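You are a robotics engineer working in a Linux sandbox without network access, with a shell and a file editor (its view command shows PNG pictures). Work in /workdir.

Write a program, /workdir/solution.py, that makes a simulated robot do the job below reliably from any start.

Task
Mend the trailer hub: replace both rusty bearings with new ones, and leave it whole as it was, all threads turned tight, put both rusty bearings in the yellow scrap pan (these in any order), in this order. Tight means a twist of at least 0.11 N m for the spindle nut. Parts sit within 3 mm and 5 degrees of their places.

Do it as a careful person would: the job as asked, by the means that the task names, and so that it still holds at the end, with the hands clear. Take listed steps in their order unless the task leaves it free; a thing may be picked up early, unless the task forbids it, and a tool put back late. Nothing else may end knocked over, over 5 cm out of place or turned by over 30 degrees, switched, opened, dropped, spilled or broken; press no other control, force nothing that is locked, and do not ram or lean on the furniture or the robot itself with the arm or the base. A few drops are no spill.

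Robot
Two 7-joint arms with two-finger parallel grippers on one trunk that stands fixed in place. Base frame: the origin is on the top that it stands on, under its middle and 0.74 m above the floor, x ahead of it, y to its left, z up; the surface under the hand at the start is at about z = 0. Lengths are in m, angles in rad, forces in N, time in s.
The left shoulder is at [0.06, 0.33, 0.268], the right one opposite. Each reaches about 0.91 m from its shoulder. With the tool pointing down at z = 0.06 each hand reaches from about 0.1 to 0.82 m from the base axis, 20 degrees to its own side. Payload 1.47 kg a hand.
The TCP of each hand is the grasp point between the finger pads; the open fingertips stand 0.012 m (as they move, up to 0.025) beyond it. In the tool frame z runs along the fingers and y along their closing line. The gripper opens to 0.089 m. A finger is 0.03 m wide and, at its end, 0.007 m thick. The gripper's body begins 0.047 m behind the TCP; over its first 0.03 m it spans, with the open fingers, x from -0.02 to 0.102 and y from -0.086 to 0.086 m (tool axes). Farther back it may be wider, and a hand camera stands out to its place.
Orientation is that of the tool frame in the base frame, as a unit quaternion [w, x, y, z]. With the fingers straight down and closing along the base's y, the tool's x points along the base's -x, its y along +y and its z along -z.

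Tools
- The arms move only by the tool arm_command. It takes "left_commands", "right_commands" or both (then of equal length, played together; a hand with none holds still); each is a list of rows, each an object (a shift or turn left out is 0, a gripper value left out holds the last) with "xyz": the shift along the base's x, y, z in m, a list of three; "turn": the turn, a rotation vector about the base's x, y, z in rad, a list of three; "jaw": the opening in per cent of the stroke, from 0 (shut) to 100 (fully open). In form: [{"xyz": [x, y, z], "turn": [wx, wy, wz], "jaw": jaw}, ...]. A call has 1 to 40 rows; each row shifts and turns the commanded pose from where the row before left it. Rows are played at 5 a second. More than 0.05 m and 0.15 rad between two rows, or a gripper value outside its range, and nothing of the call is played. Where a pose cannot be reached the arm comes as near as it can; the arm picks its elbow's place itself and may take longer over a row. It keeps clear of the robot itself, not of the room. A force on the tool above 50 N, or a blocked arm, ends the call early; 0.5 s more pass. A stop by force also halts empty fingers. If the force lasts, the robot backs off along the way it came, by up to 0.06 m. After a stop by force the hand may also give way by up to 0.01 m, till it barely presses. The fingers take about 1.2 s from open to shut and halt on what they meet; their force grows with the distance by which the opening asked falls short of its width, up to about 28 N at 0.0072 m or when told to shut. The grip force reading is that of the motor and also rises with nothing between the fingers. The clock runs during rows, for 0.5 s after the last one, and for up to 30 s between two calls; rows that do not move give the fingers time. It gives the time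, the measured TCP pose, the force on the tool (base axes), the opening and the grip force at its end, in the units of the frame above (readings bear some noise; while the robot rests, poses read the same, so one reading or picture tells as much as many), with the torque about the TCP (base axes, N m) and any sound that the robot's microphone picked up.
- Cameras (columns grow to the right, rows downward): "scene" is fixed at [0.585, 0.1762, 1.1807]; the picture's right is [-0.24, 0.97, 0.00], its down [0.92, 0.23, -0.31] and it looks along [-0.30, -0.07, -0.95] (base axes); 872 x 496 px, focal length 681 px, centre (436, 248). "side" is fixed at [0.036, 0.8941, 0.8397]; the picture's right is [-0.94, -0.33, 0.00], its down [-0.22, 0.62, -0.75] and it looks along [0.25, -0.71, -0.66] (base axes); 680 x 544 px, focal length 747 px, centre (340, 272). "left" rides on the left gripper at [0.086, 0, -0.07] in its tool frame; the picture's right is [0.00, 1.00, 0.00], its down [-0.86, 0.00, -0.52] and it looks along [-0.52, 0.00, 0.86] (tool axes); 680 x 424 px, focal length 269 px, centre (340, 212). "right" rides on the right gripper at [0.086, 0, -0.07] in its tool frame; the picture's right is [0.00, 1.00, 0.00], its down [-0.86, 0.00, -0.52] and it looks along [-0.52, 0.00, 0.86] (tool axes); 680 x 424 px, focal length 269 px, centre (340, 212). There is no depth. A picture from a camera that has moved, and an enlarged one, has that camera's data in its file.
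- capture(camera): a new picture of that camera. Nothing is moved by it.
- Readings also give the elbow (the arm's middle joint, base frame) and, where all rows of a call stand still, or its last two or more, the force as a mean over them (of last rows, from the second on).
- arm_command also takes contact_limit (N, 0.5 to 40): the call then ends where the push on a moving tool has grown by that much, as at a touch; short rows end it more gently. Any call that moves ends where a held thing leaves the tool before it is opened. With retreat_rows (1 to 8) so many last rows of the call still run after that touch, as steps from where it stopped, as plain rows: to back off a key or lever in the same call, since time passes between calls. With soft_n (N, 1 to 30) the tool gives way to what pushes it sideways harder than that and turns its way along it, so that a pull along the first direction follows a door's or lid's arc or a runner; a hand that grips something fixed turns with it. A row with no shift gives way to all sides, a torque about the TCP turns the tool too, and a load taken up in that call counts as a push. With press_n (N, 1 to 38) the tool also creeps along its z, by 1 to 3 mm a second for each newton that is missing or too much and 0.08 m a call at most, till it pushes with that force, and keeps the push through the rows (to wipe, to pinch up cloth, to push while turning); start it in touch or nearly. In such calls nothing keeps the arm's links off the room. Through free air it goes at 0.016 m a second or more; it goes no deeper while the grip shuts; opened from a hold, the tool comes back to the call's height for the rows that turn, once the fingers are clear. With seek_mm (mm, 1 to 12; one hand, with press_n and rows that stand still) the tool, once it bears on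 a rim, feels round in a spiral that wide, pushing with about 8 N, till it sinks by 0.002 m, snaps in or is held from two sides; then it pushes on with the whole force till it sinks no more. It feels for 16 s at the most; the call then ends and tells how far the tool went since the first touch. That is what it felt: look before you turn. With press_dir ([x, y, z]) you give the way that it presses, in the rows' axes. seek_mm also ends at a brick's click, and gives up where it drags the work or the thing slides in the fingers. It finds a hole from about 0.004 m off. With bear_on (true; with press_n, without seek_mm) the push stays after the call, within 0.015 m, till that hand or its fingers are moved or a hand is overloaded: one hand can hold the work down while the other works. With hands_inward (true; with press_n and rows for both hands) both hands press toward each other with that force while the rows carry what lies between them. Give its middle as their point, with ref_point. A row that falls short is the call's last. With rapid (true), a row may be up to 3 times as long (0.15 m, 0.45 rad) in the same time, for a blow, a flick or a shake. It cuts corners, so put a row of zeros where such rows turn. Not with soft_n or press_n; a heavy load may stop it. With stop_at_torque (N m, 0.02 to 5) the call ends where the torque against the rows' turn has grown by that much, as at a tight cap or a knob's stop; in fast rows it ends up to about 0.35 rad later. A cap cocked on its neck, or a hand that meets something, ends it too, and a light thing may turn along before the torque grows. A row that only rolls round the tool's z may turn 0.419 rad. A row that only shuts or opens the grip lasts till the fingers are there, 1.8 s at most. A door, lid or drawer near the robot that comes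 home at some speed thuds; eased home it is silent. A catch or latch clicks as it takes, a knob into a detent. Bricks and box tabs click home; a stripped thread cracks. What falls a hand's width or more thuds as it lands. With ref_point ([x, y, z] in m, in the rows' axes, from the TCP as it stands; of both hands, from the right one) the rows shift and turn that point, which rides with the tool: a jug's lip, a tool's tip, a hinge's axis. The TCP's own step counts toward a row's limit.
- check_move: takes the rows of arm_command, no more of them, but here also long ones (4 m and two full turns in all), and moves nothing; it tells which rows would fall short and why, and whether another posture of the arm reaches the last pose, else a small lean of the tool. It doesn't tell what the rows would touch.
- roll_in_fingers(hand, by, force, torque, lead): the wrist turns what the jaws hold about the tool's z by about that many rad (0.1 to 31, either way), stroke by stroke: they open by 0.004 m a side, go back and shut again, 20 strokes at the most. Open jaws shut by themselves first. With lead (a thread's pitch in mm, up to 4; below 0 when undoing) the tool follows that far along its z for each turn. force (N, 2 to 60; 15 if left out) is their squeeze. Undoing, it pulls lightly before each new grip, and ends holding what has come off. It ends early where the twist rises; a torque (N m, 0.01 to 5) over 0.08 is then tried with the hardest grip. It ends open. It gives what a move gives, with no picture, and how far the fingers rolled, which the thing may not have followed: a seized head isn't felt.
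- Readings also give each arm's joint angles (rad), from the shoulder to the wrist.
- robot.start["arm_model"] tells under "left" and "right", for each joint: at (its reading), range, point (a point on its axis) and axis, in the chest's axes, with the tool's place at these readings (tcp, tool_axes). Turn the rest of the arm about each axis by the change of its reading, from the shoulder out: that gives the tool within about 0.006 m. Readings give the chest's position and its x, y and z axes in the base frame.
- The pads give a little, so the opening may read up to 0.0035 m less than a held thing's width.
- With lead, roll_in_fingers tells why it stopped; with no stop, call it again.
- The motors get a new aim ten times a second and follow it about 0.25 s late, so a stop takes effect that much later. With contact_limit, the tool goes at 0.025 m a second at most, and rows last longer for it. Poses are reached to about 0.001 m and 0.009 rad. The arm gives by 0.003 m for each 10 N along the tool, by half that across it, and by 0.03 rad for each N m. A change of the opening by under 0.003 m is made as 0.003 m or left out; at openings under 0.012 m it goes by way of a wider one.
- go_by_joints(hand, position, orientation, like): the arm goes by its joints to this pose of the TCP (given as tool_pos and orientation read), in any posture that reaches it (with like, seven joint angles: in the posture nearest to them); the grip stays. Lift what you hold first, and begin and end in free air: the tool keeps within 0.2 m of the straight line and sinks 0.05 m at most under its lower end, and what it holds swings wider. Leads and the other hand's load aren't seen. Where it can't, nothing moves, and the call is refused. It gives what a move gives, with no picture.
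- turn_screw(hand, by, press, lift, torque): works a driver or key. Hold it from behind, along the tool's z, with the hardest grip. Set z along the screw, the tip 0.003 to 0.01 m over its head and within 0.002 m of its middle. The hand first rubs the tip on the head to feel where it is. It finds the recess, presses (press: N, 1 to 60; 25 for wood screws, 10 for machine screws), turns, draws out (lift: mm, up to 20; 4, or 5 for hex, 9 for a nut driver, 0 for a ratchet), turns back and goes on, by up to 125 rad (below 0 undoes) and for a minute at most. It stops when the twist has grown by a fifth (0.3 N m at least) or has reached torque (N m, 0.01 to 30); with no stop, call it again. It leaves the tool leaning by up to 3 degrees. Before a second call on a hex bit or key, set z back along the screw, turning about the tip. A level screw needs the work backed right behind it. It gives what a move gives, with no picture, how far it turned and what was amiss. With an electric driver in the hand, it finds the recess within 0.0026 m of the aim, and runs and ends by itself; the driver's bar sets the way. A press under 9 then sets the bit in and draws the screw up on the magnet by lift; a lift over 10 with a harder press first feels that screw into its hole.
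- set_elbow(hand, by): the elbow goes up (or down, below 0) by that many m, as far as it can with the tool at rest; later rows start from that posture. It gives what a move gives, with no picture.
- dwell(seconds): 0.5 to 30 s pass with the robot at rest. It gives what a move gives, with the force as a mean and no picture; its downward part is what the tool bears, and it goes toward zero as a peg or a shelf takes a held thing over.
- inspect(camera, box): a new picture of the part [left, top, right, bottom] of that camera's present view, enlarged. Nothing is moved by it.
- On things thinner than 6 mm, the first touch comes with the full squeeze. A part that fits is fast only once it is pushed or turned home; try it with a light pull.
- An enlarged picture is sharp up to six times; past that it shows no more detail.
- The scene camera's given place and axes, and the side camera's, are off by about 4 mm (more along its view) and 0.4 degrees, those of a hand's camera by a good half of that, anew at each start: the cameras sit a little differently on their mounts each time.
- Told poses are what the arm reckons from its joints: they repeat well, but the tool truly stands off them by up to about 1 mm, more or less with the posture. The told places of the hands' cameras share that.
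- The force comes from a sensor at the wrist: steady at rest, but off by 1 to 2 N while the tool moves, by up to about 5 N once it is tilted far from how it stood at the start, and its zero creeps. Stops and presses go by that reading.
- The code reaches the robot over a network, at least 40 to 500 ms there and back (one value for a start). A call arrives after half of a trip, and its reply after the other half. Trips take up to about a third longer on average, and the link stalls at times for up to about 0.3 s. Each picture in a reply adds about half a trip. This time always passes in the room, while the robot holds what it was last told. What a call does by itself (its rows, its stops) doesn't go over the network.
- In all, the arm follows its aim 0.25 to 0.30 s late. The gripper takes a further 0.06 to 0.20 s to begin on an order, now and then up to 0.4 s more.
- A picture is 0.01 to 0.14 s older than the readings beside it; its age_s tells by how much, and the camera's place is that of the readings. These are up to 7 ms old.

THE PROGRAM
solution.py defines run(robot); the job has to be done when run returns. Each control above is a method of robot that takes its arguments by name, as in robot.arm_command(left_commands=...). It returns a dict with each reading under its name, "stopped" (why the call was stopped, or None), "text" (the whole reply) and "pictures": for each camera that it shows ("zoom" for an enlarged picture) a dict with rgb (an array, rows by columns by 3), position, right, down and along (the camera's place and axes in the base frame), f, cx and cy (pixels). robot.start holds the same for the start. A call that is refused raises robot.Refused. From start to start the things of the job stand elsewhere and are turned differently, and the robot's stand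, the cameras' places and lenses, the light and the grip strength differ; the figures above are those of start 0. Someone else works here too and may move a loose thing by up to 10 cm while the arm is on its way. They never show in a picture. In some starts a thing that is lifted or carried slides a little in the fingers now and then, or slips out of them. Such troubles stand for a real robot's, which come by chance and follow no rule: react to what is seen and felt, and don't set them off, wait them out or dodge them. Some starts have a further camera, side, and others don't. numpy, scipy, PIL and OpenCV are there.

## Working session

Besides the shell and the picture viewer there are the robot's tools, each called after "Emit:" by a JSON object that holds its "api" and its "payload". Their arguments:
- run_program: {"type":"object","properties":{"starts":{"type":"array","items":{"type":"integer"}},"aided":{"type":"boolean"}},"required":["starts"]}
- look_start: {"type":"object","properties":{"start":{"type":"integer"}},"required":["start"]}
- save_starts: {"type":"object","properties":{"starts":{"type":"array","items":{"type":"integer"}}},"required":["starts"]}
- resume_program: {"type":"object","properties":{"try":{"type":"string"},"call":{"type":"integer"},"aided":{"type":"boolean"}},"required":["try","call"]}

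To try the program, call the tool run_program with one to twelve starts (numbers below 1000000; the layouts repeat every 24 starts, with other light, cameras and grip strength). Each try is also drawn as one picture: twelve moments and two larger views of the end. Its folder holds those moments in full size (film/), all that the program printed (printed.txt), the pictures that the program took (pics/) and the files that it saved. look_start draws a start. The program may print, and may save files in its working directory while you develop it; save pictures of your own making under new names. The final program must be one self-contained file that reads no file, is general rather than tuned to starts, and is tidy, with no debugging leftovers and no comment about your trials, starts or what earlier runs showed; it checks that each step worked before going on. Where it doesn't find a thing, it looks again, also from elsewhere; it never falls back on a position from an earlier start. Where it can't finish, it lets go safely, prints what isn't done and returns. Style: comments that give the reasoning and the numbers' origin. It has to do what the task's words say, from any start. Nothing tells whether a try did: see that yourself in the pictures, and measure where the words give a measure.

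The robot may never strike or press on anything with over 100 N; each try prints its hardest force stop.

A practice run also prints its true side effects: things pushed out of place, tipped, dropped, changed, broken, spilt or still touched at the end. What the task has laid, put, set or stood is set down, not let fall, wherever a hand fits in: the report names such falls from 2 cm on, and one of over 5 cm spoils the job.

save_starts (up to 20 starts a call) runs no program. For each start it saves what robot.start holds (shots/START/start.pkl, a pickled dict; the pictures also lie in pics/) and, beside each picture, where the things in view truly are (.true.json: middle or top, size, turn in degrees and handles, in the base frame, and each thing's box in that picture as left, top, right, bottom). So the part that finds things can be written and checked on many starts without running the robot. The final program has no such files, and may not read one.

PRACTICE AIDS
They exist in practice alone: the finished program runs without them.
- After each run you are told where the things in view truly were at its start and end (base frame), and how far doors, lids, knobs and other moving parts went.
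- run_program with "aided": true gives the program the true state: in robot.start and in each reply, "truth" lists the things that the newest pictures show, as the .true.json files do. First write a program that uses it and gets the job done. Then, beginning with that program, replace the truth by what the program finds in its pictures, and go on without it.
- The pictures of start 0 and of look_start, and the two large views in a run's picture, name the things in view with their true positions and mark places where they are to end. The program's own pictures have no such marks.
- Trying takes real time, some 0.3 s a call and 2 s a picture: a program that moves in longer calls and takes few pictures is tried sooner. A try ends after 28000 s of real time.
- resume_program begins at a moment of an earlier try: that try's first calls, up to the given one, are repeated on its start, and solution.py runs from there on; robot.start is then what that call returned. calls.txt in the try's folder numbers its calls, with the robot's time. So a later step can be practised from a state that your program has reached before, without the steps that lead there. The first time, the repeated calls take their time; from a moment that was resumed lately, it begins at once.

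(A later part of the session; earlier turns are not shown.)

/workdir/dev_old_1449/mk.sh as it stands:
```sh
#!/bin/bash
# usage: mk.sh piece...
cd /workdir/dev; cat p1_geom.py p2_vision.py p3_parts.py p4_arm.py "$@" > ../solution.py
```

```bash
cd /workdir; grep -v '^   check' runs/041_start131/trace.txt | grep -B12 -m1 'TROUBLE the hand does not' | cut -c1-230 | sed 's/  */ /g'; echo; grep -B9 -m1 'SANK new outer bearing True' runs/041_start130/trace.txt | grep '^    t' | cut -c1-200| sed 's/  */ /g'; echo;  grep -B8 -m1 'SANK new outer bearing True' runs/041_start125/trace.txt | grep '^    t' | cut -c1-200| sed 's/  */ /g'; echo; grep -h 'SANK new outer' runs/0{39,40,41}*/trace.txt | awk '{printf "%s ",$NF}'
```

```text
 t1180/1417 l n27 d[-133.7 -405.6 -85.4] w-0.89 -> [ 106. -153.6 114.3] hd1.83 F[-0.1 -0.9 -0.4] T0.01 w73.7 j[-0.6 -0.4 2. 2.1 0.5 0.9 -0.2] 
 t1183/1418 l n6 d[ -0.2 -1.1 -51.7] w0.00 [8] -> [ 105.3 -154.8 63.2] hd1.83 F[-0.2 -1. -0.1] T0.0 w73.7 j[-0.7 -0.6 2.1 2.1 0.7 0.8 -0.3] 
 t1184/1419 l n1 d[0 0 0] w0.00 56.0 -> [ 105.3 -154.7 62.9] hd1.83 F[-0.3 -0.9 -0.1] T0.01 w55.7 j[-0.7 -0.6 2.1 2.1 0.7 0.8 -0.3] 
CONFIRM new outer bearing [ 105.514 -154.413 8.584] [-0.327 0.254 -0.416] 0.9
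 t1186/1421 l n5 d[ 0.2 0.3 -15.7] w-0.00 [8] -> [ 106.4 -154.8 47.5] hd1.83 F[-0.4 -0.9 -0.3] T0.01 w55.7 j[-0.7 -0.6 2.2 2.1 0.7 0.8 -0.3] 
 t1187/1422 l n1 d[-0.4 0.2 -0.2] w-0.00 [10] -> [ 106. -154.7 47.4] hd1.83 F[-0.3 -0.9 -0.4] T0.01 w55.7 j[-0.7 -0.6 2.2 2.1 0.7 0.8 -0.3] 
 t1188/1422 l n1 d[-0.2 0.1 -0.1] w-0.00 [10] -> [ 106.2 -154.7 47.4] hd1.83 F[-0.2 -1.1 -0.1] T0.01 w55.7 j[-0.7 -0.6 2.2 2.1 0.7 0.8 -0.3] 
 t1189/1423 l n1 d[-0.3 0.1 -0.1] w-0.00 [10] -> [ 105.1 -154.8 47.5] hd1.83 F[-0.2 -0.9 -0.1] T0.02 w55.7 j[-0.7 -0.6 2.2 2.1 0.7 0.8 -0.3] 
 t1190/1424 l n5 d[ 0.4 0.4 -13.6] w0.00 [6] -> [ 105.9 -153.8 33.3] hd1.84 F[-0.3 -1. -0.2] T0.0 w55.7 j[-0.8 -0.6 2.2 2.1 0.7 0.8 -0.3] 
 t1192/1424 l n3 d[0 0 0] w0.00 -> [ 105.6 -153.8 33.5] hd1.83 F[-0.4 -0.8 -0.2] T0.0 w55.7 j[-0.8 -0.6 2.2 2.1 0.7 0.8 -0.3] 
 t1193/1425 l n1 d[0 0 0] w0.00 0.0 -> [ 105.6 -153.8 33.5] hd1.83 F[-0.2 -0.7 0.1] T0.0 w39.7 j[-0.8 -0.6 2.2 2.1 0.7 0.8 -0.3] 
 t1194/1427 l n3 d[0 0 0] w0.00 -> [ 105.6 -153.8 33.5] hd1.83 F[-0.4 -1.1 -0.1] T0.0 w39.7 j[-0.8 -0.6 2.2 2.1 0.7 0.8 -0.3] 
TROUBLE the hand does not get over the spindle

 t1098/1381 l n4 d[-0.5 0.1 0. ] w0.00 -> [239.7 250.4 157.6] hd2.62 F[ 0.3 -1.3 -0.4] T0.0 w40.7 j[ 0.1 -1.1 0.3 3. 0.3 1.2 -0.3] 
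 t1100/1384 l n5 d[ 0. 0. -8.8] w0.00 [4] -> [239.8 250.4 157.4] hd2.62 F[ 0.3 -1.3 0.1] T0.0 w40.7 j[ 0.1 -1.1 0.3 3. 0.3 1.2 -0.3] ["stopped in row 3 (left hand): the force on the tool 
 t1101/1388 l n4 d[ 0. 0. -1.] w0.00 -> [239.8 250.3 157.3] hd2.62 F[-0.5 -0.8 2.6] T0.01 w40.7 j[ 0.1 -1.1 0.3 3. 0.3 1.2 -0.3] 
 t1103/1393 l n4 d[ 0. 0. -1.] w0.00 -> [239.8 250.3 157.2] hd2.62 F[-1.9 -0.3 4.9] T0.01 w40.7 j[ 0.1 -1.1 0.3 3. 0.3 1.2 -0.3] 
 t1105/1397 l n4 d[-0.3 0.2 0. ] w0.00 -> [239.8 250.3 157.2] hd2.62 F[-1.9 -0.6 4.7] T0.01 w40.7 j[ 0.1 -1.1 0.3 3. 0.3 1.2 -0.3] 
 t1106/1401 l n4 d[-0.3 0.1 0. ] w0.00 -> [239.8 250.2 157.1] hd2.62 F[-1.7 -0.7 4.4] T0.01 w40.7 j[ 0.1 -1.1 0.3 3. 0.3 1.2 -0.3] 
 t1108/1406 l n4 d[-0.3 0.1 0. ] w0.00 -> [239.7 250.3 157.1] hd2.62 F[ 3. -1.8 1.6] T0.0 w40.7 j[ 0.1 -1.1 0.3 3. 0.3 1.2 -0.3] 
 t1110/1410 l n4 d[ 0.4 -0.1 0. ] w0.00 -> [239.7 250.3 157.1] hd2.62 F[ 3.1 -1.9 1.6] T0.0 w40.7 j[ 0.1 -1.1 0.3 3. 0.3 1.2 -0.3] 
 t1111/1414 l n4 d[ 0. 0. -1.] w0.00 -> [239.8 250.3 156.9] hd2.62 F[-0.6 -0.4 5.2] T0.02 w40.7 j[ 0.1 -1.1 0.3 3. 0.3 1.2 -0.3] 

 t1094/1404 l n4 d[-0.3 0.2 0. ] w0.00 -> [240.1 250.2 156.7] hd2.87 F[1.3 0.2 3. ] T0.0 w39.5 j[ 0.5 -1. -0.1 3. -0. 1.2 0.2] 
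 t1096/1409 l n4 d[0.2 0. 0. ] w0.00 -> [240.1 250.2 156.6] hd2.87 F[1. 0.7 2.7] T0.0 w39.5 j[ 0.5 -1. -0.1 3. -0. 1.2 0.2] 
 t1097/1413 l n4 d[0.2 0.1 0. ] w0.00 -> [240.1 250.2 156.5] hd2.87 F[-0.4 0.1 2.3] T0.01 w39.5 j[ 0.5 -1. -0.1 3. -0. 1.2 0.2] 
 t1099/1417 l n4 d[ 0. 0. -1.] w0.00 -> [240.2 250.2 156.4] hd2.87 F[-1.8 0.5 4.4] T0.0 w39.5 j[ 0.5 -1. -0.1 3. -0. 1.2 0.2] 
 t1100/1421 l n4 d[-0.3 0.1 0. ] w0.00 -> [240. 250.1 156.1] hd2.87 F[1.5 0.6 2.8] T0.0 w39.5 j[ 0.5 -1. -0.1 3. -0. 1.2 0.2] 
 t1102/1425 l n4 d[0.2 0.1 0. ] w0.00 -> [240. 250.1 156. ] hd2.87 F[1.3 0.4 2.5] T0.0 w39.5 j[ 0.5 -1. -0.1 3. -0. 1.2 0.2] 
 t1103/1429 l n4 d[0.2 0.1 0. ] w0.00 -> [240.1 250.1 155.9] hd2.87 F[-1.8 0.9 4.4] T0.01 w39.5 j[ 0.5 -1. -0.1 3. -0. 1.2 0.2] 
 t1105/1433 l n4 d[-0.3 0.1 0. ] w0.00 -> [240.1 250.1 155.8] hd2.87 F[-1.4 1. 4.1] T0.0 w39.5 j[ 0.5 -1. -0.1 3. -0. 1.2 0.2] 

-0.4 -0.1 0.1 -0.3 -0.4 0.7 -0.3 -1.0 -0.3 -0.1 0.1 0.0 -0.8 -0.0 -0.3 -0.7 0.3 -0.5 -0.3 -0.2 -0.6 -0.6 0.4 0.2 2.8 -0.3 -0.0 -0.2 2.6 -0.3 -0.1 4.1 -0.2 0.0 -0.6 0.1 -0.0 
```

```bash
cd /workdir; ls; wc -l dev/p*.py; cat dev/mk.sh; cat dev/p4_arm.py
```

```text
dev
dev_old_0100
dev_old_1449
dev_old_1830
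dev_old_2030
dev_old_2045
dev_old_2330
pics
runs
shots
solution.py
start0
   237 dev/p1_geom.py
   309 dev/p2_vision.py
    32 dev/p3_parts.py
   242 dev/p4_arm.py
   165 dev/p5_search.py
   176 dev/p6_bench.py
   350 dev/p7_look.py
   554 dev/p8_job.py
  2065 total
#!/bin/bash
# usage: mk.sh [final] [extra pieces]
cd /workdir/dev
P="p1_geom.py p2_vision.py p3_parts.py p4_arm.py p5_search.py p6_bench.py p7_look.py p8_job.py"
if [ "$1" = final ]; then cat $P | grep -v '#DBG' > ../solution.py; else cat $P dbg.py "$@" > ../solution.py; fi
cd /tmp && python3 -m pyflakes /workdir/solution.py 2>/dev/null; python3 -c "import ast;ast.parse(open('/workdir/solution.py').read())"; wc -l /workdir/solution.py


# ---------------------------------------------------------------- one arm

class Trouble(Exception):
    """A step failed in a way that a new look and another try may mend."""


class Slipped(Trouble):
    """The part has left the fingers."""


class OutOfReach(Trouble):
    """The arm does not get to a pose."""


class Stuck(Exception):
    """There is nothing left to try."""


STILL = [{"xyz": [0, 0, 0]}]


def heading(tool):
    """The yaw, as tool_axes takes it, of a tool that may lean."""
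    x = swing(tool.axis, -UP) @ tool.R[:, 0]
    return float(np.arctan2(-x[1], -x[0]))


def rows_through(poses, step, turn_step=0.14):
    """Rows for arm_command that lead through the poses, none longer than the steps."""
    rows = []
    for a, b in zip(poses, poses[1:]):
        shift, by = b.p - a.p, turn_of(b.R @ a.R.T)
        n = int(max(np.linalg.norm(shift) / step, np.linalg.norm(by) / turn_step)) + 1
        rows += [{"xyz": (shift / n).tolist(), "turn": (by / n).tolist()}] * n
    return rows


def roll_rows(angle, step, rise=0.0):
    """Rows that turn the tool about the vertical, and lift it evenly meanwhile."""
    n = int(abs(angle) / step) + 1
    return [{"xyz": [0, 0, rise / n], "turn": [0, 0, angle / n]}] * n


class Arm:
    STROKE = 0.089
    GIVE = np.array([0.15, 0.15, 0.3]) * MM   # per newton, across and along the upright tool, from the robot's data
    EYE = np.array([0.086, 0, -0.07])         # the camera's place in the tool frame
    # The points of the hand that stand out most: fingertips, knuckles, camera and plug.
    OUTLINE = np.array([(0, 0, 12), (0, 80, -60), (0, -80, -60), (105, 0, -80), (-55, 0, -100)]) * MM

    def __init__(self, robot, name):
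        self.robot, self.name = robot, name
        self.foot = np.add(robot.start["arm_model"][name]["point"][0], robot.start["chest position"])[:2]
        self.side = np.sign(self.foot[1])
        self.posts = np.array([self.foot, self.foot * [1, -1], (0, 0)])   # both arms' feet and the mast between them
        self.snapped = False    # whether a snap has been heard since this was last cleared
        self.read(robot.start)
        self.mount = Mount(2.5 * MM, 0.005)
        self.first_view = self.look()
        self.held = None    # the part in the fingers
        self.hold = None    # its pose in the tool's frame
        self.zero = self.force    # the force when the hand was last known to touch nothing

    def read(self, reply):
        w, x, y, z = reply[self.name + "_orientation"]
        self.pose = Pose(reply[self.name + "_tool_pos"], Rotation.from_quat([x, y, z, w]).as_matrix())
        self.force = np.array(reply[self.name + "_wrist_force"])
        self.torque = np.array(reply[self.name + "_torque"])
        self.width = reply[self.name + "_grip_width"]
        self.joints = reply[self.name + "_joint angles"]
        self.elbow = reply[self.name + "_elbow"]
        self.snapped |= "snap" in reply["text"]

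    @property
    def load(self):
        """Where the held part is."""
        return self.pose @ self.hold

    def cloud(self):
        """Points over the hand, the wrist and what is held, in the tool's frame."""
        carried = [self.hold.to_world(thinned(self.held.shape.surface, 3000))] if self.held else []
        return np.vstack([hand_points(self.width), WRIST] + carried)

    def play(self, rows, **options):
        """Play rows, and tell whether a force or torque stopped them."""
        for first in range(0, len(rows), 40):
            reply = self.robot.arm_command(**{self.name + "_commands": rows[first:first + 40]}, **options)
            self.read(reply)
            trace(self, reply, rows[first:first + 40], options)  #DBG
            if self.held and ("left the tool" in reply["text"] or self.width < 0.7 * self.held.width):
                raise Slipped(f"the {self.held.name} left the fingers")
            if reply["stopped"] and "blocked" in reply["stopped"]:
                raise Trouble(f"the {self.name} arm is blocked")
            if reply["stopped"]:
                return True
            if "out of reach" in reply["text"]:
                raise OutOfReach(f"the {self.name} hand fell short of its place")
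        return False

    def set_jaws(self, width):
        self.play([{"jaw": float(np.clip(100 * width / self.STROKE, 0, 100))}])

    def rest(self):
        """Stand still for the mean of a few force readings."""
        self.play(STILL * 3)
        return self.force

    def shift(self, by, step=10 * MM, **options):
        return self.play(rows_through([self.pose, self.pose.moved(by)], step), **options)

    def probe(self, depth):
        """The force after a short step down, or up if below 0. It is read at rest, where it is true to 0.2 N."""
        self.play([{"xyz": [0, 0, -depth]}] + STILL * 3)
        return self.force

    def ease(self, zero, axes=(1, 1, 1)):
        """Give way to what pushes the tool, until the force is within 1 N of zero along the axes."""
        for _ in range(4):
            push = (self.force - zero) * axes
            if np.linalg.norm(push) < 1:
                return
            self.play([{"xyz": (push * self.GIVE).tolist()}] + STILL * 3)

    def settle(self, goal):
        """Take up what a move in free air has left between the tool and its goal.

        Every move overshoots by some 0.3 mm, so a small remainder is only halved.
        """
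        for _ in range(3):
            miss, by = goal.p - self.pose.p, turn_of(goal.R @ self.pose.R.T)
            if np.linalg.norm(miss) < 0.5 * MM and np.linalg.norm(by) < 0.012:
                return
            share = 0.5 if np.linalg.norm(miss) < 1.2 * MM else 0.9
            rows = rows_through([self.pose, self.pose.moved(share * miss, share * by)], 10 * MM)
            if self.play(rows, contact_limit=10):
                break
        if np.linalg.norm(goal.p - self.pose.p) > 2 * MM or np.linalg.norm(goal.R - self.pose.R) > 0.04:
            raise Trouble(f"the {self.name} hand does not get to its place")

    def sink(self, floor, zero):
        """Go down until the tool bears on something with 4 N, or to the height floor; tell whether it bears.

        While the tool moves its force is off by up to 2 N, so a stop counts only once a probe at rest confirms it.
        A push from the side is a chamfer leading the way, and is followed.
        """
        for _ in range(10):
            if not self.shift(min(floor - self.pose.p[2], 0) * UP, 2 * MM, contact_limit=4):
                if self.rest()[2] - zero[2] < 1:
                    return False
            for _ in range(4):
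                push = self.probe(1 * MM) - zero
                if np.linalg.norm(push[:2]) > 1.5:
                    self.ease(zero, (1, 1, 0))
                    push = self.force - zero
                if push[2] > 4:
                    return True
                if push[2] < 1:
                    break
        return True

    def bearing_of(self, tool):
        """The direction from the arm's foot to its wrist, 0.2 m behind the TCP."""
        x, y = (tool.p - 0.2 * tool.axis)[:2] - self.foot
        return np.arctan2(y, x)

    def winding(self, tool):
        """About what the last joint reads: 0 with the camera facing away from the arm's foot, its stops near pi."""
        return wrap(heading(tool) - self.bearing_of(tool) - np.pi)

    def unwound(self, point):
        """The yaw at which the last joint is in the middle of its range, with the tool upright over a point."""
        return self.bearing_of(Pose(point, tool_axes(0))) + np.pi

    @property
    def contorted(self):
        """Whether the joints have wandered from the plain posture, by a wrist turned over or a twisted upper arm."""
        return abs(wrap(self.side * self.joints[6] - self.winding(self.pose))) > 1.2 or abs(self.joints[2]) > 1.3

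    def go_by_joints(self, goal):
        """Go to a pose in the plain posture: upper arm upright, forearm level, hand down."""
        like = [-self.side * self.bearing_of(goal), 0, 0, 1.6, 0, 1.6, self.side * self.winding(goal)]
        x, y, z, w = Rotation.from_matrix(goal.R).as_quat().tolist()
        self.read(self.robot.go_by_joints(hand=self.name, position=goal.p.tolist(), orientation=[w, x, y, z],
                                          like=[float(angle) for angle in like]))
        log("  JOINTS", self.name, self.pose.p, np.array(self.joints))  #DBG

    def lift_elbow(self):
        """Raise an elbow that has swung out to the side. From there it would sink farther with every move."""
        if abs(self.joints[2]) > 0.5:
            self.read(self.robot.set_elbow(hand=self.name, by=0.25))
            log("  ELBOW", self.name, self.pose.p, np.array(self.elbow), np.array(self.joints))  #DBG

    def strain(self, tool):
        """How awkward a pose is, from 0.

        It counts the tool's lean, the last joint's turn, a wrist too near, too far or up against the other arm,
        a hand too near a post (the robot keeps it 0.07 m off their middles), and a tool that points outward in line
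        with the forearm, where the joints swing wildly.
        """
        reach, apart, _ = np.linalg.norm((tool.p - 0.2 * tool.axis)[:2] - self.posts, axis=1)
        winding, bearing = abs(self.winding(tool)), self.bearing_of(tool)
        room = np.linalg.norm(tool.to_world(self.OUTLINE)[:, None, :2] - self.posts, axis=2).min()
        outward = tool.axis @ [np.cos(bearing), np.sin(bearing), 0]
        return (np.pi - tool.tilt + 0.1 * winding ** 2 + 20 * max(winding - 2.4, 0)
                + 30 * max(0.22 - reach, 0) + 15 * max(reach - 0.55, 0) + 30 * max(0.25 - apart, 0)
                + 100 * max(0.085 - room, 0) + 3 * max(outward - 0.4, 0))

    def path(self, goal):
        """Poses along a line on which TCP and wrist stay off the arm's foot, and the last joint off its stops."""
        start = self.pose
        wound = self.side * self.joints[6] + wrap(self.winding(start) - self.side * self.joints[6])
        roll = self.winding(goal) - wound + wrap(self.bearing_of(goal) - self.bearing_of(start))
        count = int(max(np.linalg.norm(goal.p - start.p) / 0.02, abs(roll) / 0.12,
                        np.linalg.norm(goal.axis - start.axis) / 0.1)) + 2
        poses = []
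        for t in np.linspace(0, 1, count):
            axis = unit(start.axis + t * (goal.axis - start.axis))
            pose = Pose(start.p + t * (goal.p - start.p), swing(-UP, axis) @ tool_axes(heading(start) + t * roll))
            for back, wanted in ((0, 0.2), (0.2, 0.24)):
                first, last, now = [(each.p - back * each.axis)[:2] - self.foot for each in (start, goal, pose)]
                least = np.minimum(np.linalg.norm([first, last], axis=1), wanted) @ [1 - t, t]
                pose.p[:2] += unit(now) * max(least - np.linalg.norm(now), 0)
            poses.append(pose)
        return poses

    def can_follow(self, poses):
        """Ask the robot whether it reaches a way through the poses, thinned out to what one call takes."""
        rows = rows_through([self.pose, *thinned(np.array(poses), 39)], np.inf, np.inf)
        text = self.robot.check_move(**{self.name + "_commands": rows})["text"]
        if "fall short" in text: log("   check", self.name, poses[-1].p, round(heading(poses[-1]), 2), round(np.pi - poses[-1].tilt, 2), text[:260])  #DBG
        return "fall short" not in text

    def look(self, point=None, size=np.inf):
        """A picture from the hand's camera, enlarged to show so many metres around a point."""
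        if point is None:
            picture = self.robot.capture(camera=self.name)["pictures"][self.name]
        else:
            point = self.first_view.tool.to_world(self.pose.to_local(point))
            picture = self.robot.inspect(camera=self.name, box=self.first_view.box_around(point, size))["pictures"]["zoom"]
        return View(picture, self.mount, self.pose, self.width)
```

```bash
cd /workdir; cat dev/p8_job.py
```

```text
# ---------------------------------------------------------------- handling parts

class Handler(Surveyor):
    """Picks parts up and puts them down."""

    def any_grips(self, part):
        """Options for gripping a loose part: best a deep grip from which it can be stood upright on the table."""
        options = []
        corners = np.array([(x, 0, tip_reach(part.width)) for x in (-15 * MM, 15 * MM)])
        outline = thinned(part.shape.surface, 600)
        for lean, along, back in itertools.product((0, -0.6, -0.4, 0.4, 0.6, 0.78), (0, -6, 6, -11, 11, -20, 20),
                                                   (12, 9, 6, 3, 1.3, -3, -8)):
            for tool in part.grips(part.pose, lean, along, back):
                hold = tool.inverse() @ part.pose
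                if part.bite(hold) > 3.5 * MM:
                    final_lean, tilt = part.uprighting(hold)
                    up = tool_axes(0, final_lean)[2]
                    drop = max((hold.to_world(outline) @ up).min() - (corners @ up).min() + 1 * MM, 0)
                    options.append((3 * tilt + 0.08 * (12 - back) + 0.04 * abs(along) + 300 * drop, tool))
        return options

    def room_test(self, part, margin=4 * MM):
        """A test of whether the hand has room to come in around a part, with a margin beside and up to 1 mm under it.

        The wrist joint stands out towards the trunk, so it can meet the stand but not the leaflet.
        """
        bench = self.bench
        own = [SPINDLE, *bench.stack] if part in bench.stack else []   # the grips on the spindle fit by design
        around, near = bench.relief(margin, part, *own), bench.relief(margin, part, LEAFLET, *own)
        clouds = [(around, hand_points(part.width)), (near, WRIST)]
        clouds += [(around, hand_points(part.opening) - back * UP) for back in (0, 0.012, 0.03)]
        return lambda tool: all(relief.gap(tool.to_world(cloud)) > min(margin, 1 * MM) for relief, cloud in clouds)

    def hovering(self, tool, part):
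        """A pose drawn back until the hand is 8 mm above a part: along the fingers, or along the spindle."""
        top, way = part.pose.to_world(part.shape.surface)[:, 2].max(), UP if part in self.bench.stack else tool.axis
        return tool.moved(way / way[2] * (top + 8 * MM - tool.to_world(hand_points(part.opening))[:, 2].min()))

    def slides_over(self, tool, part):
        """Whether the hand comes in around a part and shuts with nothing but its pads touching it."""
        def gap(width, places):
            return part.shape.distance(part.pose.to_local(hand_points(width) @ tool.R.T + places[:, None])).min()

        way = np.linspace(tool.p, self.hovering(tool, part).p, 8)
        return gap(part.width + 5 * MM, way[:1]) > 0 and gap(part.opening, way) > 1 * MM

    def take(self, part, arms, options, margin=4 * MM):
        """Grip a part in the best of the ways given, and tell by which arm; None if there is no room or reach."""
        def failed(tool):
            return sum(np.linalg.norm(tool.p - miss.p) / 0.02 + np.linalg.norm(tool.R[:, 1] - miss.R[:, 1]) < 0.6
                       for miss in part.misses)

        has_room = self.room_test(part, margin)
        choice = self.choose(arms, [(cost + 2 * failed(tool), tool) for cost, tool in options],
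                             lambda tool: has_room(tool) and self.slides_over(tool, part))
        if choice is None:
            return None
        arm, tool = choice
        hold = tool.inverse() @ part.pose
        part.misses.append(tool)
        self.go(arm, self.hovering(tool, part).raised(15 * MM))
        arm.set_jaws(part.opening)
        if part in self.bench.loose:
            self.confirm(arm, part)
            tool = part.pose @ hold.inverse()
        self.come_to(arm, self.hovering(tool, part))
        if arm.shift(tool.p - arm.pose.p, 3 * MM, contact_limit=6):
            arm.shift(self.hovering(tool, part).p - arm.pose.p, 5 * MM)
            raise Trouble(f"the fingers met something beside the {part.name}")
        self.shut_on(arm, part)
        if part in self.bench.loose:
            self.bench.forget(part)
        return arm

    def pick_up(self, part, margins):
        """Grip a loose part as it lies, with either hand, and with the widest of some margins (mm) that allows it."""
        options = self.any_grips(part)
        return next(filter(None, (self.take(part, self.arms, options, margin * MM) for margin in margins)), None)

    def come_to(self, arm, goal):
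        """The last few centimetres to a pose, guarded."""
        if arm.play(rows_through([arm.pose, goal], 5 * MM) + STILL, contact_limit=8):
            raise Trouble(f"the {arm.name} hand met something")
        arm.settle(goal)

    def shut_on(self, arm, part):
        """Shut the fingers, and let the hand follow if the part is not quite between them."""
        arm.zero = arm.rest()
        arm.set_jaws(0)
        arm.rest()
        # The pads give by up to 3.5 mm, and the nut is 4.6 mm wider over its corners.
        if not -4.5 * MM < arm.width - part.width < 5 * MM:
            arm.set_jaws(part.opening)
            raise Trouble(f"the fingers did not shut on the {part.name}")
        arm.ease(arm.zero, (1, 1, 0))
        arm.held, arm.hold = part, arm.pose.inverse() @ part.pose
        arm.hold.p[1] = 0

    def let_go(self, arm):
        part, arm.held = arm.held, None
        part.fallen = False
        arm.set_jaws(part.opening)
        rise = self.hovering(arm.pose, part).p[2] + 15 * MM - arm.pose.p[2]
        if arm.shift(rise * UP, 5 * MM, contact_limit=8):
            raise Trouble(f"the fingers catch on the {part.name}")

    def set_down(self, arm, places, wanted=lambda pose: True):
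        """Stand the held part on the best of some places (cost, point) by touch, and see that it stays there."""
        part = arm.held
        lean, tilt = part.uprighting(arm.hold)
        lowest = (arm.cloud() @ tool_axes(0, lean)[2]).min()
        options = []
        for (cost, point), yaw in itertools.product(places, heading(arm.pose) + np.arange(12) * np.pi / 6):
            R = tool_axes(yaw, lean)
            tool = Pose(np.r_[(point - R @ arm.hold.p)[:2], point[2] - lowest], R)
            options.append((cost + np.linalg.norm(tool.p - arm.pose.p) + 0.1 * abs(wrap(yaw - heading(arm.pose))), tool))

        def standing(tool):
            load = tool @ arm.hold
            return level_pose(np.r_[load.p[:2], tool.p[2] + lowest - part.shape.foot], part.right_way_up(load).yaw)

        has_room = self.room_test(part)
        choice = self.choose([arm], options, lambda tool: has_room(tool.raised(1.1 * MM)) and wanted(standing(tool)))
        if choice is None:
            raise Trouble(f"there is no room to put the {part.name} down")
        tool = choice[1]
        self.bench.shunned.append((standing(tool).p, 0.02))    # if this goes wrong, something unknown may lie there
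        self.go(arm, tool.raised(15 * MM))
        zero = arm.rest()
        # A part that comes down on its edge turns in the fingers, and so lets them sink farther.
        if not arm.sink(tool.p[2] - 10 * MM - tilt * part.shape.radius, zero) or arm.pose.p[2] > tool.p[2] + 12 * MM:
            raise Trouble(f"the {part.name} does not come to stand where it should")
        arm.ease(zero + 1.5 * UP)
        standing_pose = standing(Pose(np.r_[arm.pose.p[:2], tool.p[2]], arm.pose.R))
        self.bench.found(part, standing_pose if tilt < 0.1 else arm.load, self.bench.loose)
        self.let_go(arm)
        if tilt < 0.1:
            self.confirm(arm, part)
        else:
            self.search(part)
        self.bench.shunned.pop()

    def next_taker(self, part):
        """Which arm will take a loose part next, and in which style."""
        return (self.nearest_arm(self.bench.fixtures[PAN].p), (0, 0, 6)) if part.rusty else (self.fitter, part.grip)

    def parking_places(self, part):
        """Places as (cost, point), best where the next taker reaches them easily.

        The hub body needs much room, so its place is kept free while it is still on the spindle.
        """
        taker = self.next_taker(part)[0]
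        reserved = [(point, HUB.radius) for hub in self.bench.stack if hub.shape is HUB and hub is not part
                    for _, point in self.parking_places(hub)[:1]]
        places = [(cost + taker.strain(Pose(point, tool_axes(taker.unwound(point))))
                   + np.linalg.norm(point - self.bench.stand.p), point)
                  for cost, point in self.bench.parking_places(part, reserved)]
        return sorted(places, key=lambda place: place[0])

    def lay_aside(self, arm):
        """Park the held part where its next taker gets at it."""
        part = arm.held
        (taker, style), has_room = self.next_taker(part), self.room_test(part)
        self.set_down(arm, self.parking_places(part), lambda pose: any(
            taker.strain(tool) < 2 and has_room(tool) for tool in part.grips(pose, *style)))

    def make_room(self, part):
        """Move the nearest part that a hand gets at away from one that no hand gets at."""
        def distance(other):
            return np.linalg.norm((other.pose.p - part.pose.p)[:2]) - other.shape.radius

        for other in sorted(self.bench.loose, key=distance):
            helper = other is not part and distance(other) < 0.09 and self.pick_up(other, (4, 2))
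            if helper:
                self.bench.shunned.append((part.pose.p, 0.07))
                return self.lay_aside(helper)
        self.bench.lose(part)    # so that it is measured anew
        raise Trouble(f"no hand gets at the {part.name}")

    def fetch(self, part):
        """Get a loose part into its next taker's hand; one that lies askew or out of reach is first parked anew."""
        arm, style = self.next_taker(part)
        for _ in range(5):
            easy = [(0, tool) for tool in part.grips(part.pose, *style) if arm.strain(tool) < 2.5]
            if part.pose.tilt < 0.01 and self.take(part, [arm], easy):
                return
            helper = self.pick_up(part, (4, 2, 0))
            if helper:
                self.lay_aside(helper)
            else:
                self.make_room(part)
        raise Trouble(f"the {part.name} does not come to lie flat")

    def check_hold(self, arm):
        """Measure how the part sits in the fingers: it can slide along the pads, but stays midway between them."""
        part, pose = arm.held, arm.load
        view = arm.look(pose.p, 2.4 * part.shape.radius + 0.012)
        slides, aside = np.arange(-10, 11) * MM, np.arange(-2, 3) * MM
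        shifts = np.array(list(itertools.product(slides, aside, slides))) @ arm.pose.R.T
        pose = pose.moved(shifts[np.argmax(scan(view, part.shape, pose, shifts, 0.6 * MM))])
        pose = fit([view], part.shape, pose, part.spread(2 * MM, 2 * MM, 0), windows=(1.2, 0.8, 0.4, 0.2), axes=pose.R)
        score = match([view], part.shape, pose)
        log("HOLD", part.name, ((arm.pose.inverse() @ pose).p - arm.hold.p) * 1000, round(score, 2), "tilt", round(turn_of(fit([view], part.shape, pose, part.spread(2 * MM, 2 * MM, 0.1), windows=(.8, .4, .2), axes=pose.R).R @ pose.R.T) @ arm.pose.R[:, 1], 3), "at", pose.p * 1000)  #DBG
        spy(self.robot, arm.name)  #DBG
        if score < 0.25:
            raise Trouble(f"the {part.name} has turned in the fingers")
        arm.hold = arm.pose.inverse() @ pose


# ---------------------------------------------------------------- the job

PITCH = 2 * MM / (2 * np.pi)    # the nut's travel per radian
TRIES = 8                       # for each step of the job


class Mechanic(Handler):
    """Strips the hub, builds it up with the new bearings, and scraps the old ones."""

    def __init__(self, robot):
        super().__init__(robot)
        self.old_stack = hub_parts("rusty")
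        self.new_stack = [new if new.shape is BEARING else old for old, new in zip(self.old_stack, hub_parts("new"))]
        self.rusty = [part for part in self.old_stack if part.rusty]

    def steps(self):
        """The job in its order, as (what is to be done, how)."""
        yield "finding the hub, the board and the pan", lambda: self.survey(self.old_stack)
        for part in self.new_stack:
            if part.shape is BEARING:
                yield f"finding the {part.name}", functools.partial(self.search, part)
        yield "noting how the table looks", self.remember
        for part in reversed(self.old_stack):
            yield f"taking the {part.name} off", functools.partial(self.strip, part)
        for part in self.new_stack:
            yield f"fitting the {part.name}", functools.partial(self.mount, part)
        for part in self.rusty:
            yield f"putting the {part.name} in the pan", functools.partial(self.scrap, part)
        yield "a last look at the pan, with the hands drawn back", self.finish

    def take_on_spindle(self, part):
        if not self.take(part, [self.fitter], [(0, tool) for tool in part.grips(part.pose, *part.grip)]):
            raise Trouble(f"the hand does not get at the {part.name}")

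    def clear_stand(self):
        """Park what has fallen onto the stand, as far as a hand gets at it for now."""
        for part in filter(self.bench.on_stand, list(self.bench.loose)):
            helper = self.pick_up(part, (4, 2))
            if helper:
                self.lay_aside(helper)

    def strip(self, part):
        bench = self.bench
        if part not in bench.loose:
            self.locate_stand(part)
        self.round_up()
        if part in bench.stack:
            self.take_off(self.fitter, part)
        self.clear_stand()

    def take_off(self, arm, part):
        self.take_on_spindle(part)
        if part.shape is CAP:
            self.pull_cap(arm)
        if part.shape is NUT:
            self.unscrew(arm)
        self.lift_off(arm)
        if part.shape is CAP:
            # The told poses err by up to 1 mm as the wrist rolls, and so does the calibration. What the fingers
            # hold is truly midway between them, which sets the camera right along their closing line.
            self.check_hold(arm)
            arm.mount.error[0] -= arm.hold.p[1]
            arm.hold.p[1] = 0
        self.lay_aside(arm)

    def lift_off(self, arm):
        """Draw the held part straight up off the spindle, giving way sideways where it rubs."""
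        part, start = arm.held, arm.pose.p[2]
        for _ in range(5):
            # The limit leaves room for the heaviest part's weight, the hub body's 4 N.
            if not arm.shift((SPINDLE.top + 8 * MM - part.shape.foot - arm.load.p[2]) * UP, 4 * MM, contact_limit=10):
                self.bench.forget(part)
                return
            arm.rest()
            arm.ease(arm.zero, (1, 1, 0))
        arm.sink(start, arm.zero)
        raise Trouble(f"the {part.name} sticks on the spindle")

    def pull_cap(self, arm):
        """Pull in short steps, so that the force grows by some 4 N at a time, until the cap gives."""
        start = arm.pose.p[2]
        for _ in range(16):
            pull = (arm.zero - arm.probe(-1.5 * MM))[2]
            log("PULL", round(pull, 1), round((arm.pose.p[2] - start) * 1000, 1))  #DBG
            if pull < 3 and arm.pose.p[2] - start > 4 * MM:
                return
            if pull > 44:
                break
        raise Trouble("the dust cap does not come off")

    def regrip_nut(self, arm, nut, winding, firmly):
        """Take the nut's flats anew with the last joint near an angle, firmly or with 1.5 mm of play like a spanner.

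        A firm grip that is 1 mm off the axis drags the stand as it turns, so the free run is made with play.
        """
        def line_up():
            tool = min(nut.grips(nut.pose, *nut.grip), key=lambda tool: abs(arm.winding(tool) - winding))
            arm.play(roll_rows(arm.winding(tool) - arm.winding(arm.pose), 0.35) + STILL)
            arm.settle(tool)

        arm.held = None
        arm.set_jaws(nut.opening)
        line_up()
        if firmly:
            self.measure_stand(arm.look(nut.pose.p, 0.07))
            line_up()
            self.shut_on(arm, nut)
        else:
            arm.set_jaws(nut.width + 1.5 * MM)

    def turn_nut(self, arm, nut, angle, step, limit):
        """Turn the nut, above 0 to undo it, following its thread; tell whether a torque over the limit stopped it."""
        before = arm.winding(arm.pose)
        stopped = arm.play(roll_rows(angle, step, PITCH * angle) + STILL * 3, stop_at_torque=limit)
        turned = arm.winding(arm.pose) - before
        if arm.held:
            arm.ease(arm.zero, (1, 1, 0))
        else:
            turned -= np.clip(turned, -0.17, 0.17)   # the play lets the nut lag by some 10 degrees
        height = np.clip(nut.pose.p[2] + PITCH * turned, nut.seat, nut.seat + nut.lead_in)
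        nut.pose = level_pose(np.r_[nut.pose.p[:2], height], nut.pose.yaw + turned)
        log("TURNED", round(turned, 2), round(height * 1000, 1), stopped, arm.force - arm.zero, arm.torque[2])  #DBG
        return stopped

    def on_thread(self, arm):
        """Try the firmly held nut with a light pull: 3 mm make some 6 N on its thread, and else lift it."""
        pull = (arm.zero - arm.probe(-3 * MM))[2]
        log("ON THREAD?", pull)  #DBG
        if pull > 2.5:
            arm.ease(arm.zero)
        return pull > 2.5

    def unscrew(self, arm):
        nut = arm.held
        if nut.pose.p[2] < nut.seat + 2 * MM and self.turn_nut(arm, nut, np.pi / 3, 0.1, 1.0):
            raise Trouble("the spindle nut does not break loose")
        # The thread is four turns long, which makes nine strokes.
        for _ in range(16):
            if nut.pose.p[2] > nut.seat + nut.lead_in - 0.3 * MM:
                if not arm.held:
                    self.regrip_nut(arm, nut, 0.0, firmly=True)
                if not self.on_thread(arm):
                    return
            self.regrip_nut(arm, nut, -np.pi / 2, firmly=False)
            self.turn_nut(arm, nut, np.pi, 0.25, 0.3)
        raise Trouble("the spindle nut does not come off its thread")

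    def start_thread(self, arm, nut):
        """Turn the nut by a third of a turn, gripped firmly and lightly pressed, until it holds against a pull."""
        for _ in range(5):
            for _ in range(2):
                self.turn_nut(arm, nut, -np.pi / 3, 0.1, 0.12)
            arm.ease(arm.zero)
            if self.on_thread(arm):
                return
            arm.sink(arm.pose.p[2] - 8 * MM, arm.zero)
            self.regrip_nut(arm, nut, np.pi / 3, firmly=True)
            arm.probe(1.5 * MM)
        raise Trouble("the spindle nut does not take its thread")

    def screw_on(self, arm):
        """Run the nut down with play, and turn it home slowly with a firm grip."""
        nut, firmly = arm.held, False
        if nut.pose.p[2] > nut.seat + nut.lead_in - 2 * MM:
            self.start_thread(arm, nut)
        for _ in range(30):
            self.regrip_nut(arm, nut, np.pi / 6 if firmly else np.pi / 2, firmly)
            if not firmly:
                firmly = self.turn_nut(arm, nut, -np.pi, 0.15, 0.08) or nut.pose.p[2] < nut.seat + 0.1 * MM
            elif self.turn_nut(arm, nut, -np.pi / 3, 0.025, 0.12) and self.tighten(arm, nut):
                return
            else:
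                firmly = nut.pose.p[2] < nut.seat + 1.2 * MM
        raise Trouble("the spindle nut does not come tight")

    def tighten(self, arm, nut):
        """Creep up to a twist of 0.2 N m, read at rest: safely over the 0.11 asked, and about what the nut had."""
        for _ in range(12):
            arm.play(roll_rows(-0.015, 0.02) + STILL * 3)
            log("TIGHTEN", arm.torque[2], arm.force - arm.zero, round(heading(arm.pose), 3))  #DBG
            if arm.torque[2] > 0.2:
                return True
        return False

    def press_cap(self, arm, cap):
        """Press the cap home with the shut fingertips, 5 N at a time, until it snaps. In a grip it slides at 15 N."""
        touch = cap.pose.p + (CAP.top + tip_reach(0)) * UP
        self.go(arm, Pose(touch + 15 * MM * UP, tool_axes(arm.unwound(touch))))
        arm.set_jaws(0)
        zero = arm.rest()
        arm.sink(touch[2] - 6 * MM, zero)
        for _ in range(20):
            log("PRESS", arm.force - zero, round((arm.pose.p[2] - tip_reach(0) - CAP.top - cap.seat) * 1000, 1), arm.snapped)  #DBG
            if arm.snapped or arm.force[2] - zero[2] > 44:    # at 50 N the robot stops
                break
            arm.play([{"xyz": [*((arm.force - zero) * arm.GIVE)[:2], -1.5 * MM]}] + STILL * 3)
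        arm.shift(30 * MM * UP)
        arm.set_jaws(cap.opening)
        if not arm.snapped:
            raise Trouble("the dust cap does not snap home")

    def put_on(self, arm):
        """Carry the held part over the spindle and line it up, the hub body turned as it was."""
        bench, part = self.bench, arm.held
        above = bench.stand.p + (SPINDLE.top + (7 if part.shape is CAP else 0) * MM - part.shape.foot) * UP
        turns = np.arange(0, 2 * np.pi - 0.01, np.pi / 2 if part.shape is HUB else np.pi / 12)
        yaws = (bench.fixtures[PLATE].yaw if part.shape is HUB else arm.load.yaw) + turns
        options = [(float(part.shape is HUB and by > 0), level_pose(above + 15 * MM * UP, yaw) @ arm.hold.inverse())
                   for by, yaw in zip(turns, yaws)]
        relief, cloud = bench.relief(4 * MM, SPINDLE, *bench.stack), arm.cloud()
        sinking = above[2] + 15 * MM - part.seat
        choice = self.choose([arm], options, lambda tool: relief.gap(tool.to_world(cloud)) > sinking)
        if choice is None:
            raise Trouble("the hand does not get over the spindle")
        self.go(*choice)
        self.check_hold(arm)
        if part.grip[0]:
            # A leaning wrist stands a little differently off its told pose, so the spindle is measured anew.
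            view, held = arm.look(bench.stand.p + 0.135 * UP, 0.085), [(part.shape, arm.load)]
            pose = fit([view], bench.assembly(), bench.stand, [1 * MM, 1 * MM, 0.3 * MM, 0.003, 0.003, 0], held)
            above[:2] = pose.to_world(0.14 * UP)[:2]
        self.come_to(arm, level_pose(above + 4 * MM * UP, arm.load.yaw) @ arm.hold.inverse())

    def insert(self, arm):
        """Let the held part down the spindle until it bears, which it has to do at its seat or its lead-in."""
        bench, part = self.bench, arm.held
        height, arm.zero = part.seat + part.lead_in, arm.rest()
        bears = arm.sink(arm.pose.p[2] - arm.load.p[2] + height - 4 * MM, arm.zero)
        log("SANK", part.name, bears, round((arm.load.p[2] - part.seat) * 1000, 1))  #DBG
        if not bears or arm.load.p[2] > height + 1.5 * MM:
            self.lift_off(arm)
            raise Trouble(f"the {part.name} does not go down to its seat")
        bench.found(part, level_pose(bench.stand.p + height * UP, arm.load.yaw), bench.stack)

    def mount(self, part):
        bench, arm = self.bench, self.fitter
        self.locate_stand(part)
        self.round_up()
        if part not in bench.stack:
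            self.fetch(part)
            arm.snapped = False
            self.put_on(arm)
            self.insert(arm)
        elif part.shape is NUT:
            self.take_on_spindle(part)
        if part.shape is NUT:
            self.screw_on(arm)
        if arm.held:
            arm.ease(arm.zero + 1.5 * UP)
            self.let_go(arm)
        if part.shape is CAP:
            self.press_cap(arm, part)
        self.locate_stand(part)
        if part not in bench.stack or part.pose.p[2] > part.seat + 1.6 * MM:
            raise Trouble(f"the {part.name} does not show on its seat")

    def scrap(self, part):
        bench, arm = self.bench, self.next_taker(part)[0]
        self.round_up()
        if not self.sees_pan(arm):
            self.find_fixtures(PAN)
            if not self.sees_pan(arm):
                raise Trouble("the pan is not where it seemed to be")
        if bench.in_pan(part):
            # One that has fallen in is taken out to be set down properly, unless it lies in too tight a corner.
            helper = part.fallen and self.pick_up(part, (4, 2))
            if not helper:
                return self.confirm(self.look_at(part.pose.p, 0.1, [arm])[0], part)
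            self.lay_aside(helper)
        self.fetch(part)
        if not self.sees_pan(arm):
            raise Trouble("the pan has been moved")
        self.set_down(arm, bench.pan_places())

    def finish(self):
        self.review()
        for part in self.rusty:
            if not self.bench.in_pan(part):
                self.scrap(part)
        self.park(*self.arms)

    def recover(self, trouble):
        """Bring both hands to rest, open and empty, with whatever they held put down, and see what has moved."""
        bench = self.bench
        for arm in self.arms:
            part = arm.held
            if part is None:
                continue
            if isinstance(trouble, Slipped):
                part.pose, part.fallen, arm.held = arm.load, True, None
                bench.lose(part)
                arm.set_jaws(part.opening)
                spy(self.robot, "scene")  #DBG
            elif part in bench.stack:
                self.let_go(arm)
            else:
                self.lay_aside(arm)
                self.search(part)
        self.review()

    def withdraw(self):
        """Leave off safely: park what a hand holds, or else lower it where it is, and draw the hands back."""
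        with contextlib.suppress(Trouble, self.robot.Refused):
            self.recover(None)
        for arm in self.arms:
            with contextlib.suppress(Trouble, self.robot.Refused):
                if arm.held:
                    arm.sink(0.0, arm.rest())
                    self.let_go(arm)
            arm.held = None
            with contextlib.suppress(Trouble, self.robot.Refused):
                self.park(arm)

    def attempt(self, step):
        """Run a step, each of which starts from whatever state it finds, until it works; the last trouble is raised."""
        trouble = None
        for _ in range(TRIES):
            try:
                if trouble:
                    self.recover(trouble)
                return step()
            except (Trouble, self.robot.Refused) as caught:
                trouble = caught
                print(f"Trouble: {trouble}.")
                log("TROUBLE", trouble)  #DBG
                spy(self.robot, "scene")  #DBG
        raise Stuck(trouble)


def run(robot):
    mechanic = Mechanic(robot)
    steps = list(mechanic.steps())
    for index, (name, step) in enumerate(steps):
        try:
            log("STEP", name)  #DBG
            mechanic.attempt(step)
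            spy(robot, "scene")  #DBG
        except Stuck as reason:
            mechanic.withdraw()
            print(f"Giving up: {reason}.")
            print("Not done:", "; ".join(name for name, _ in steps[index:]))
            return
    print("The hub is mended and both rusty bearings are in the pan.")
```

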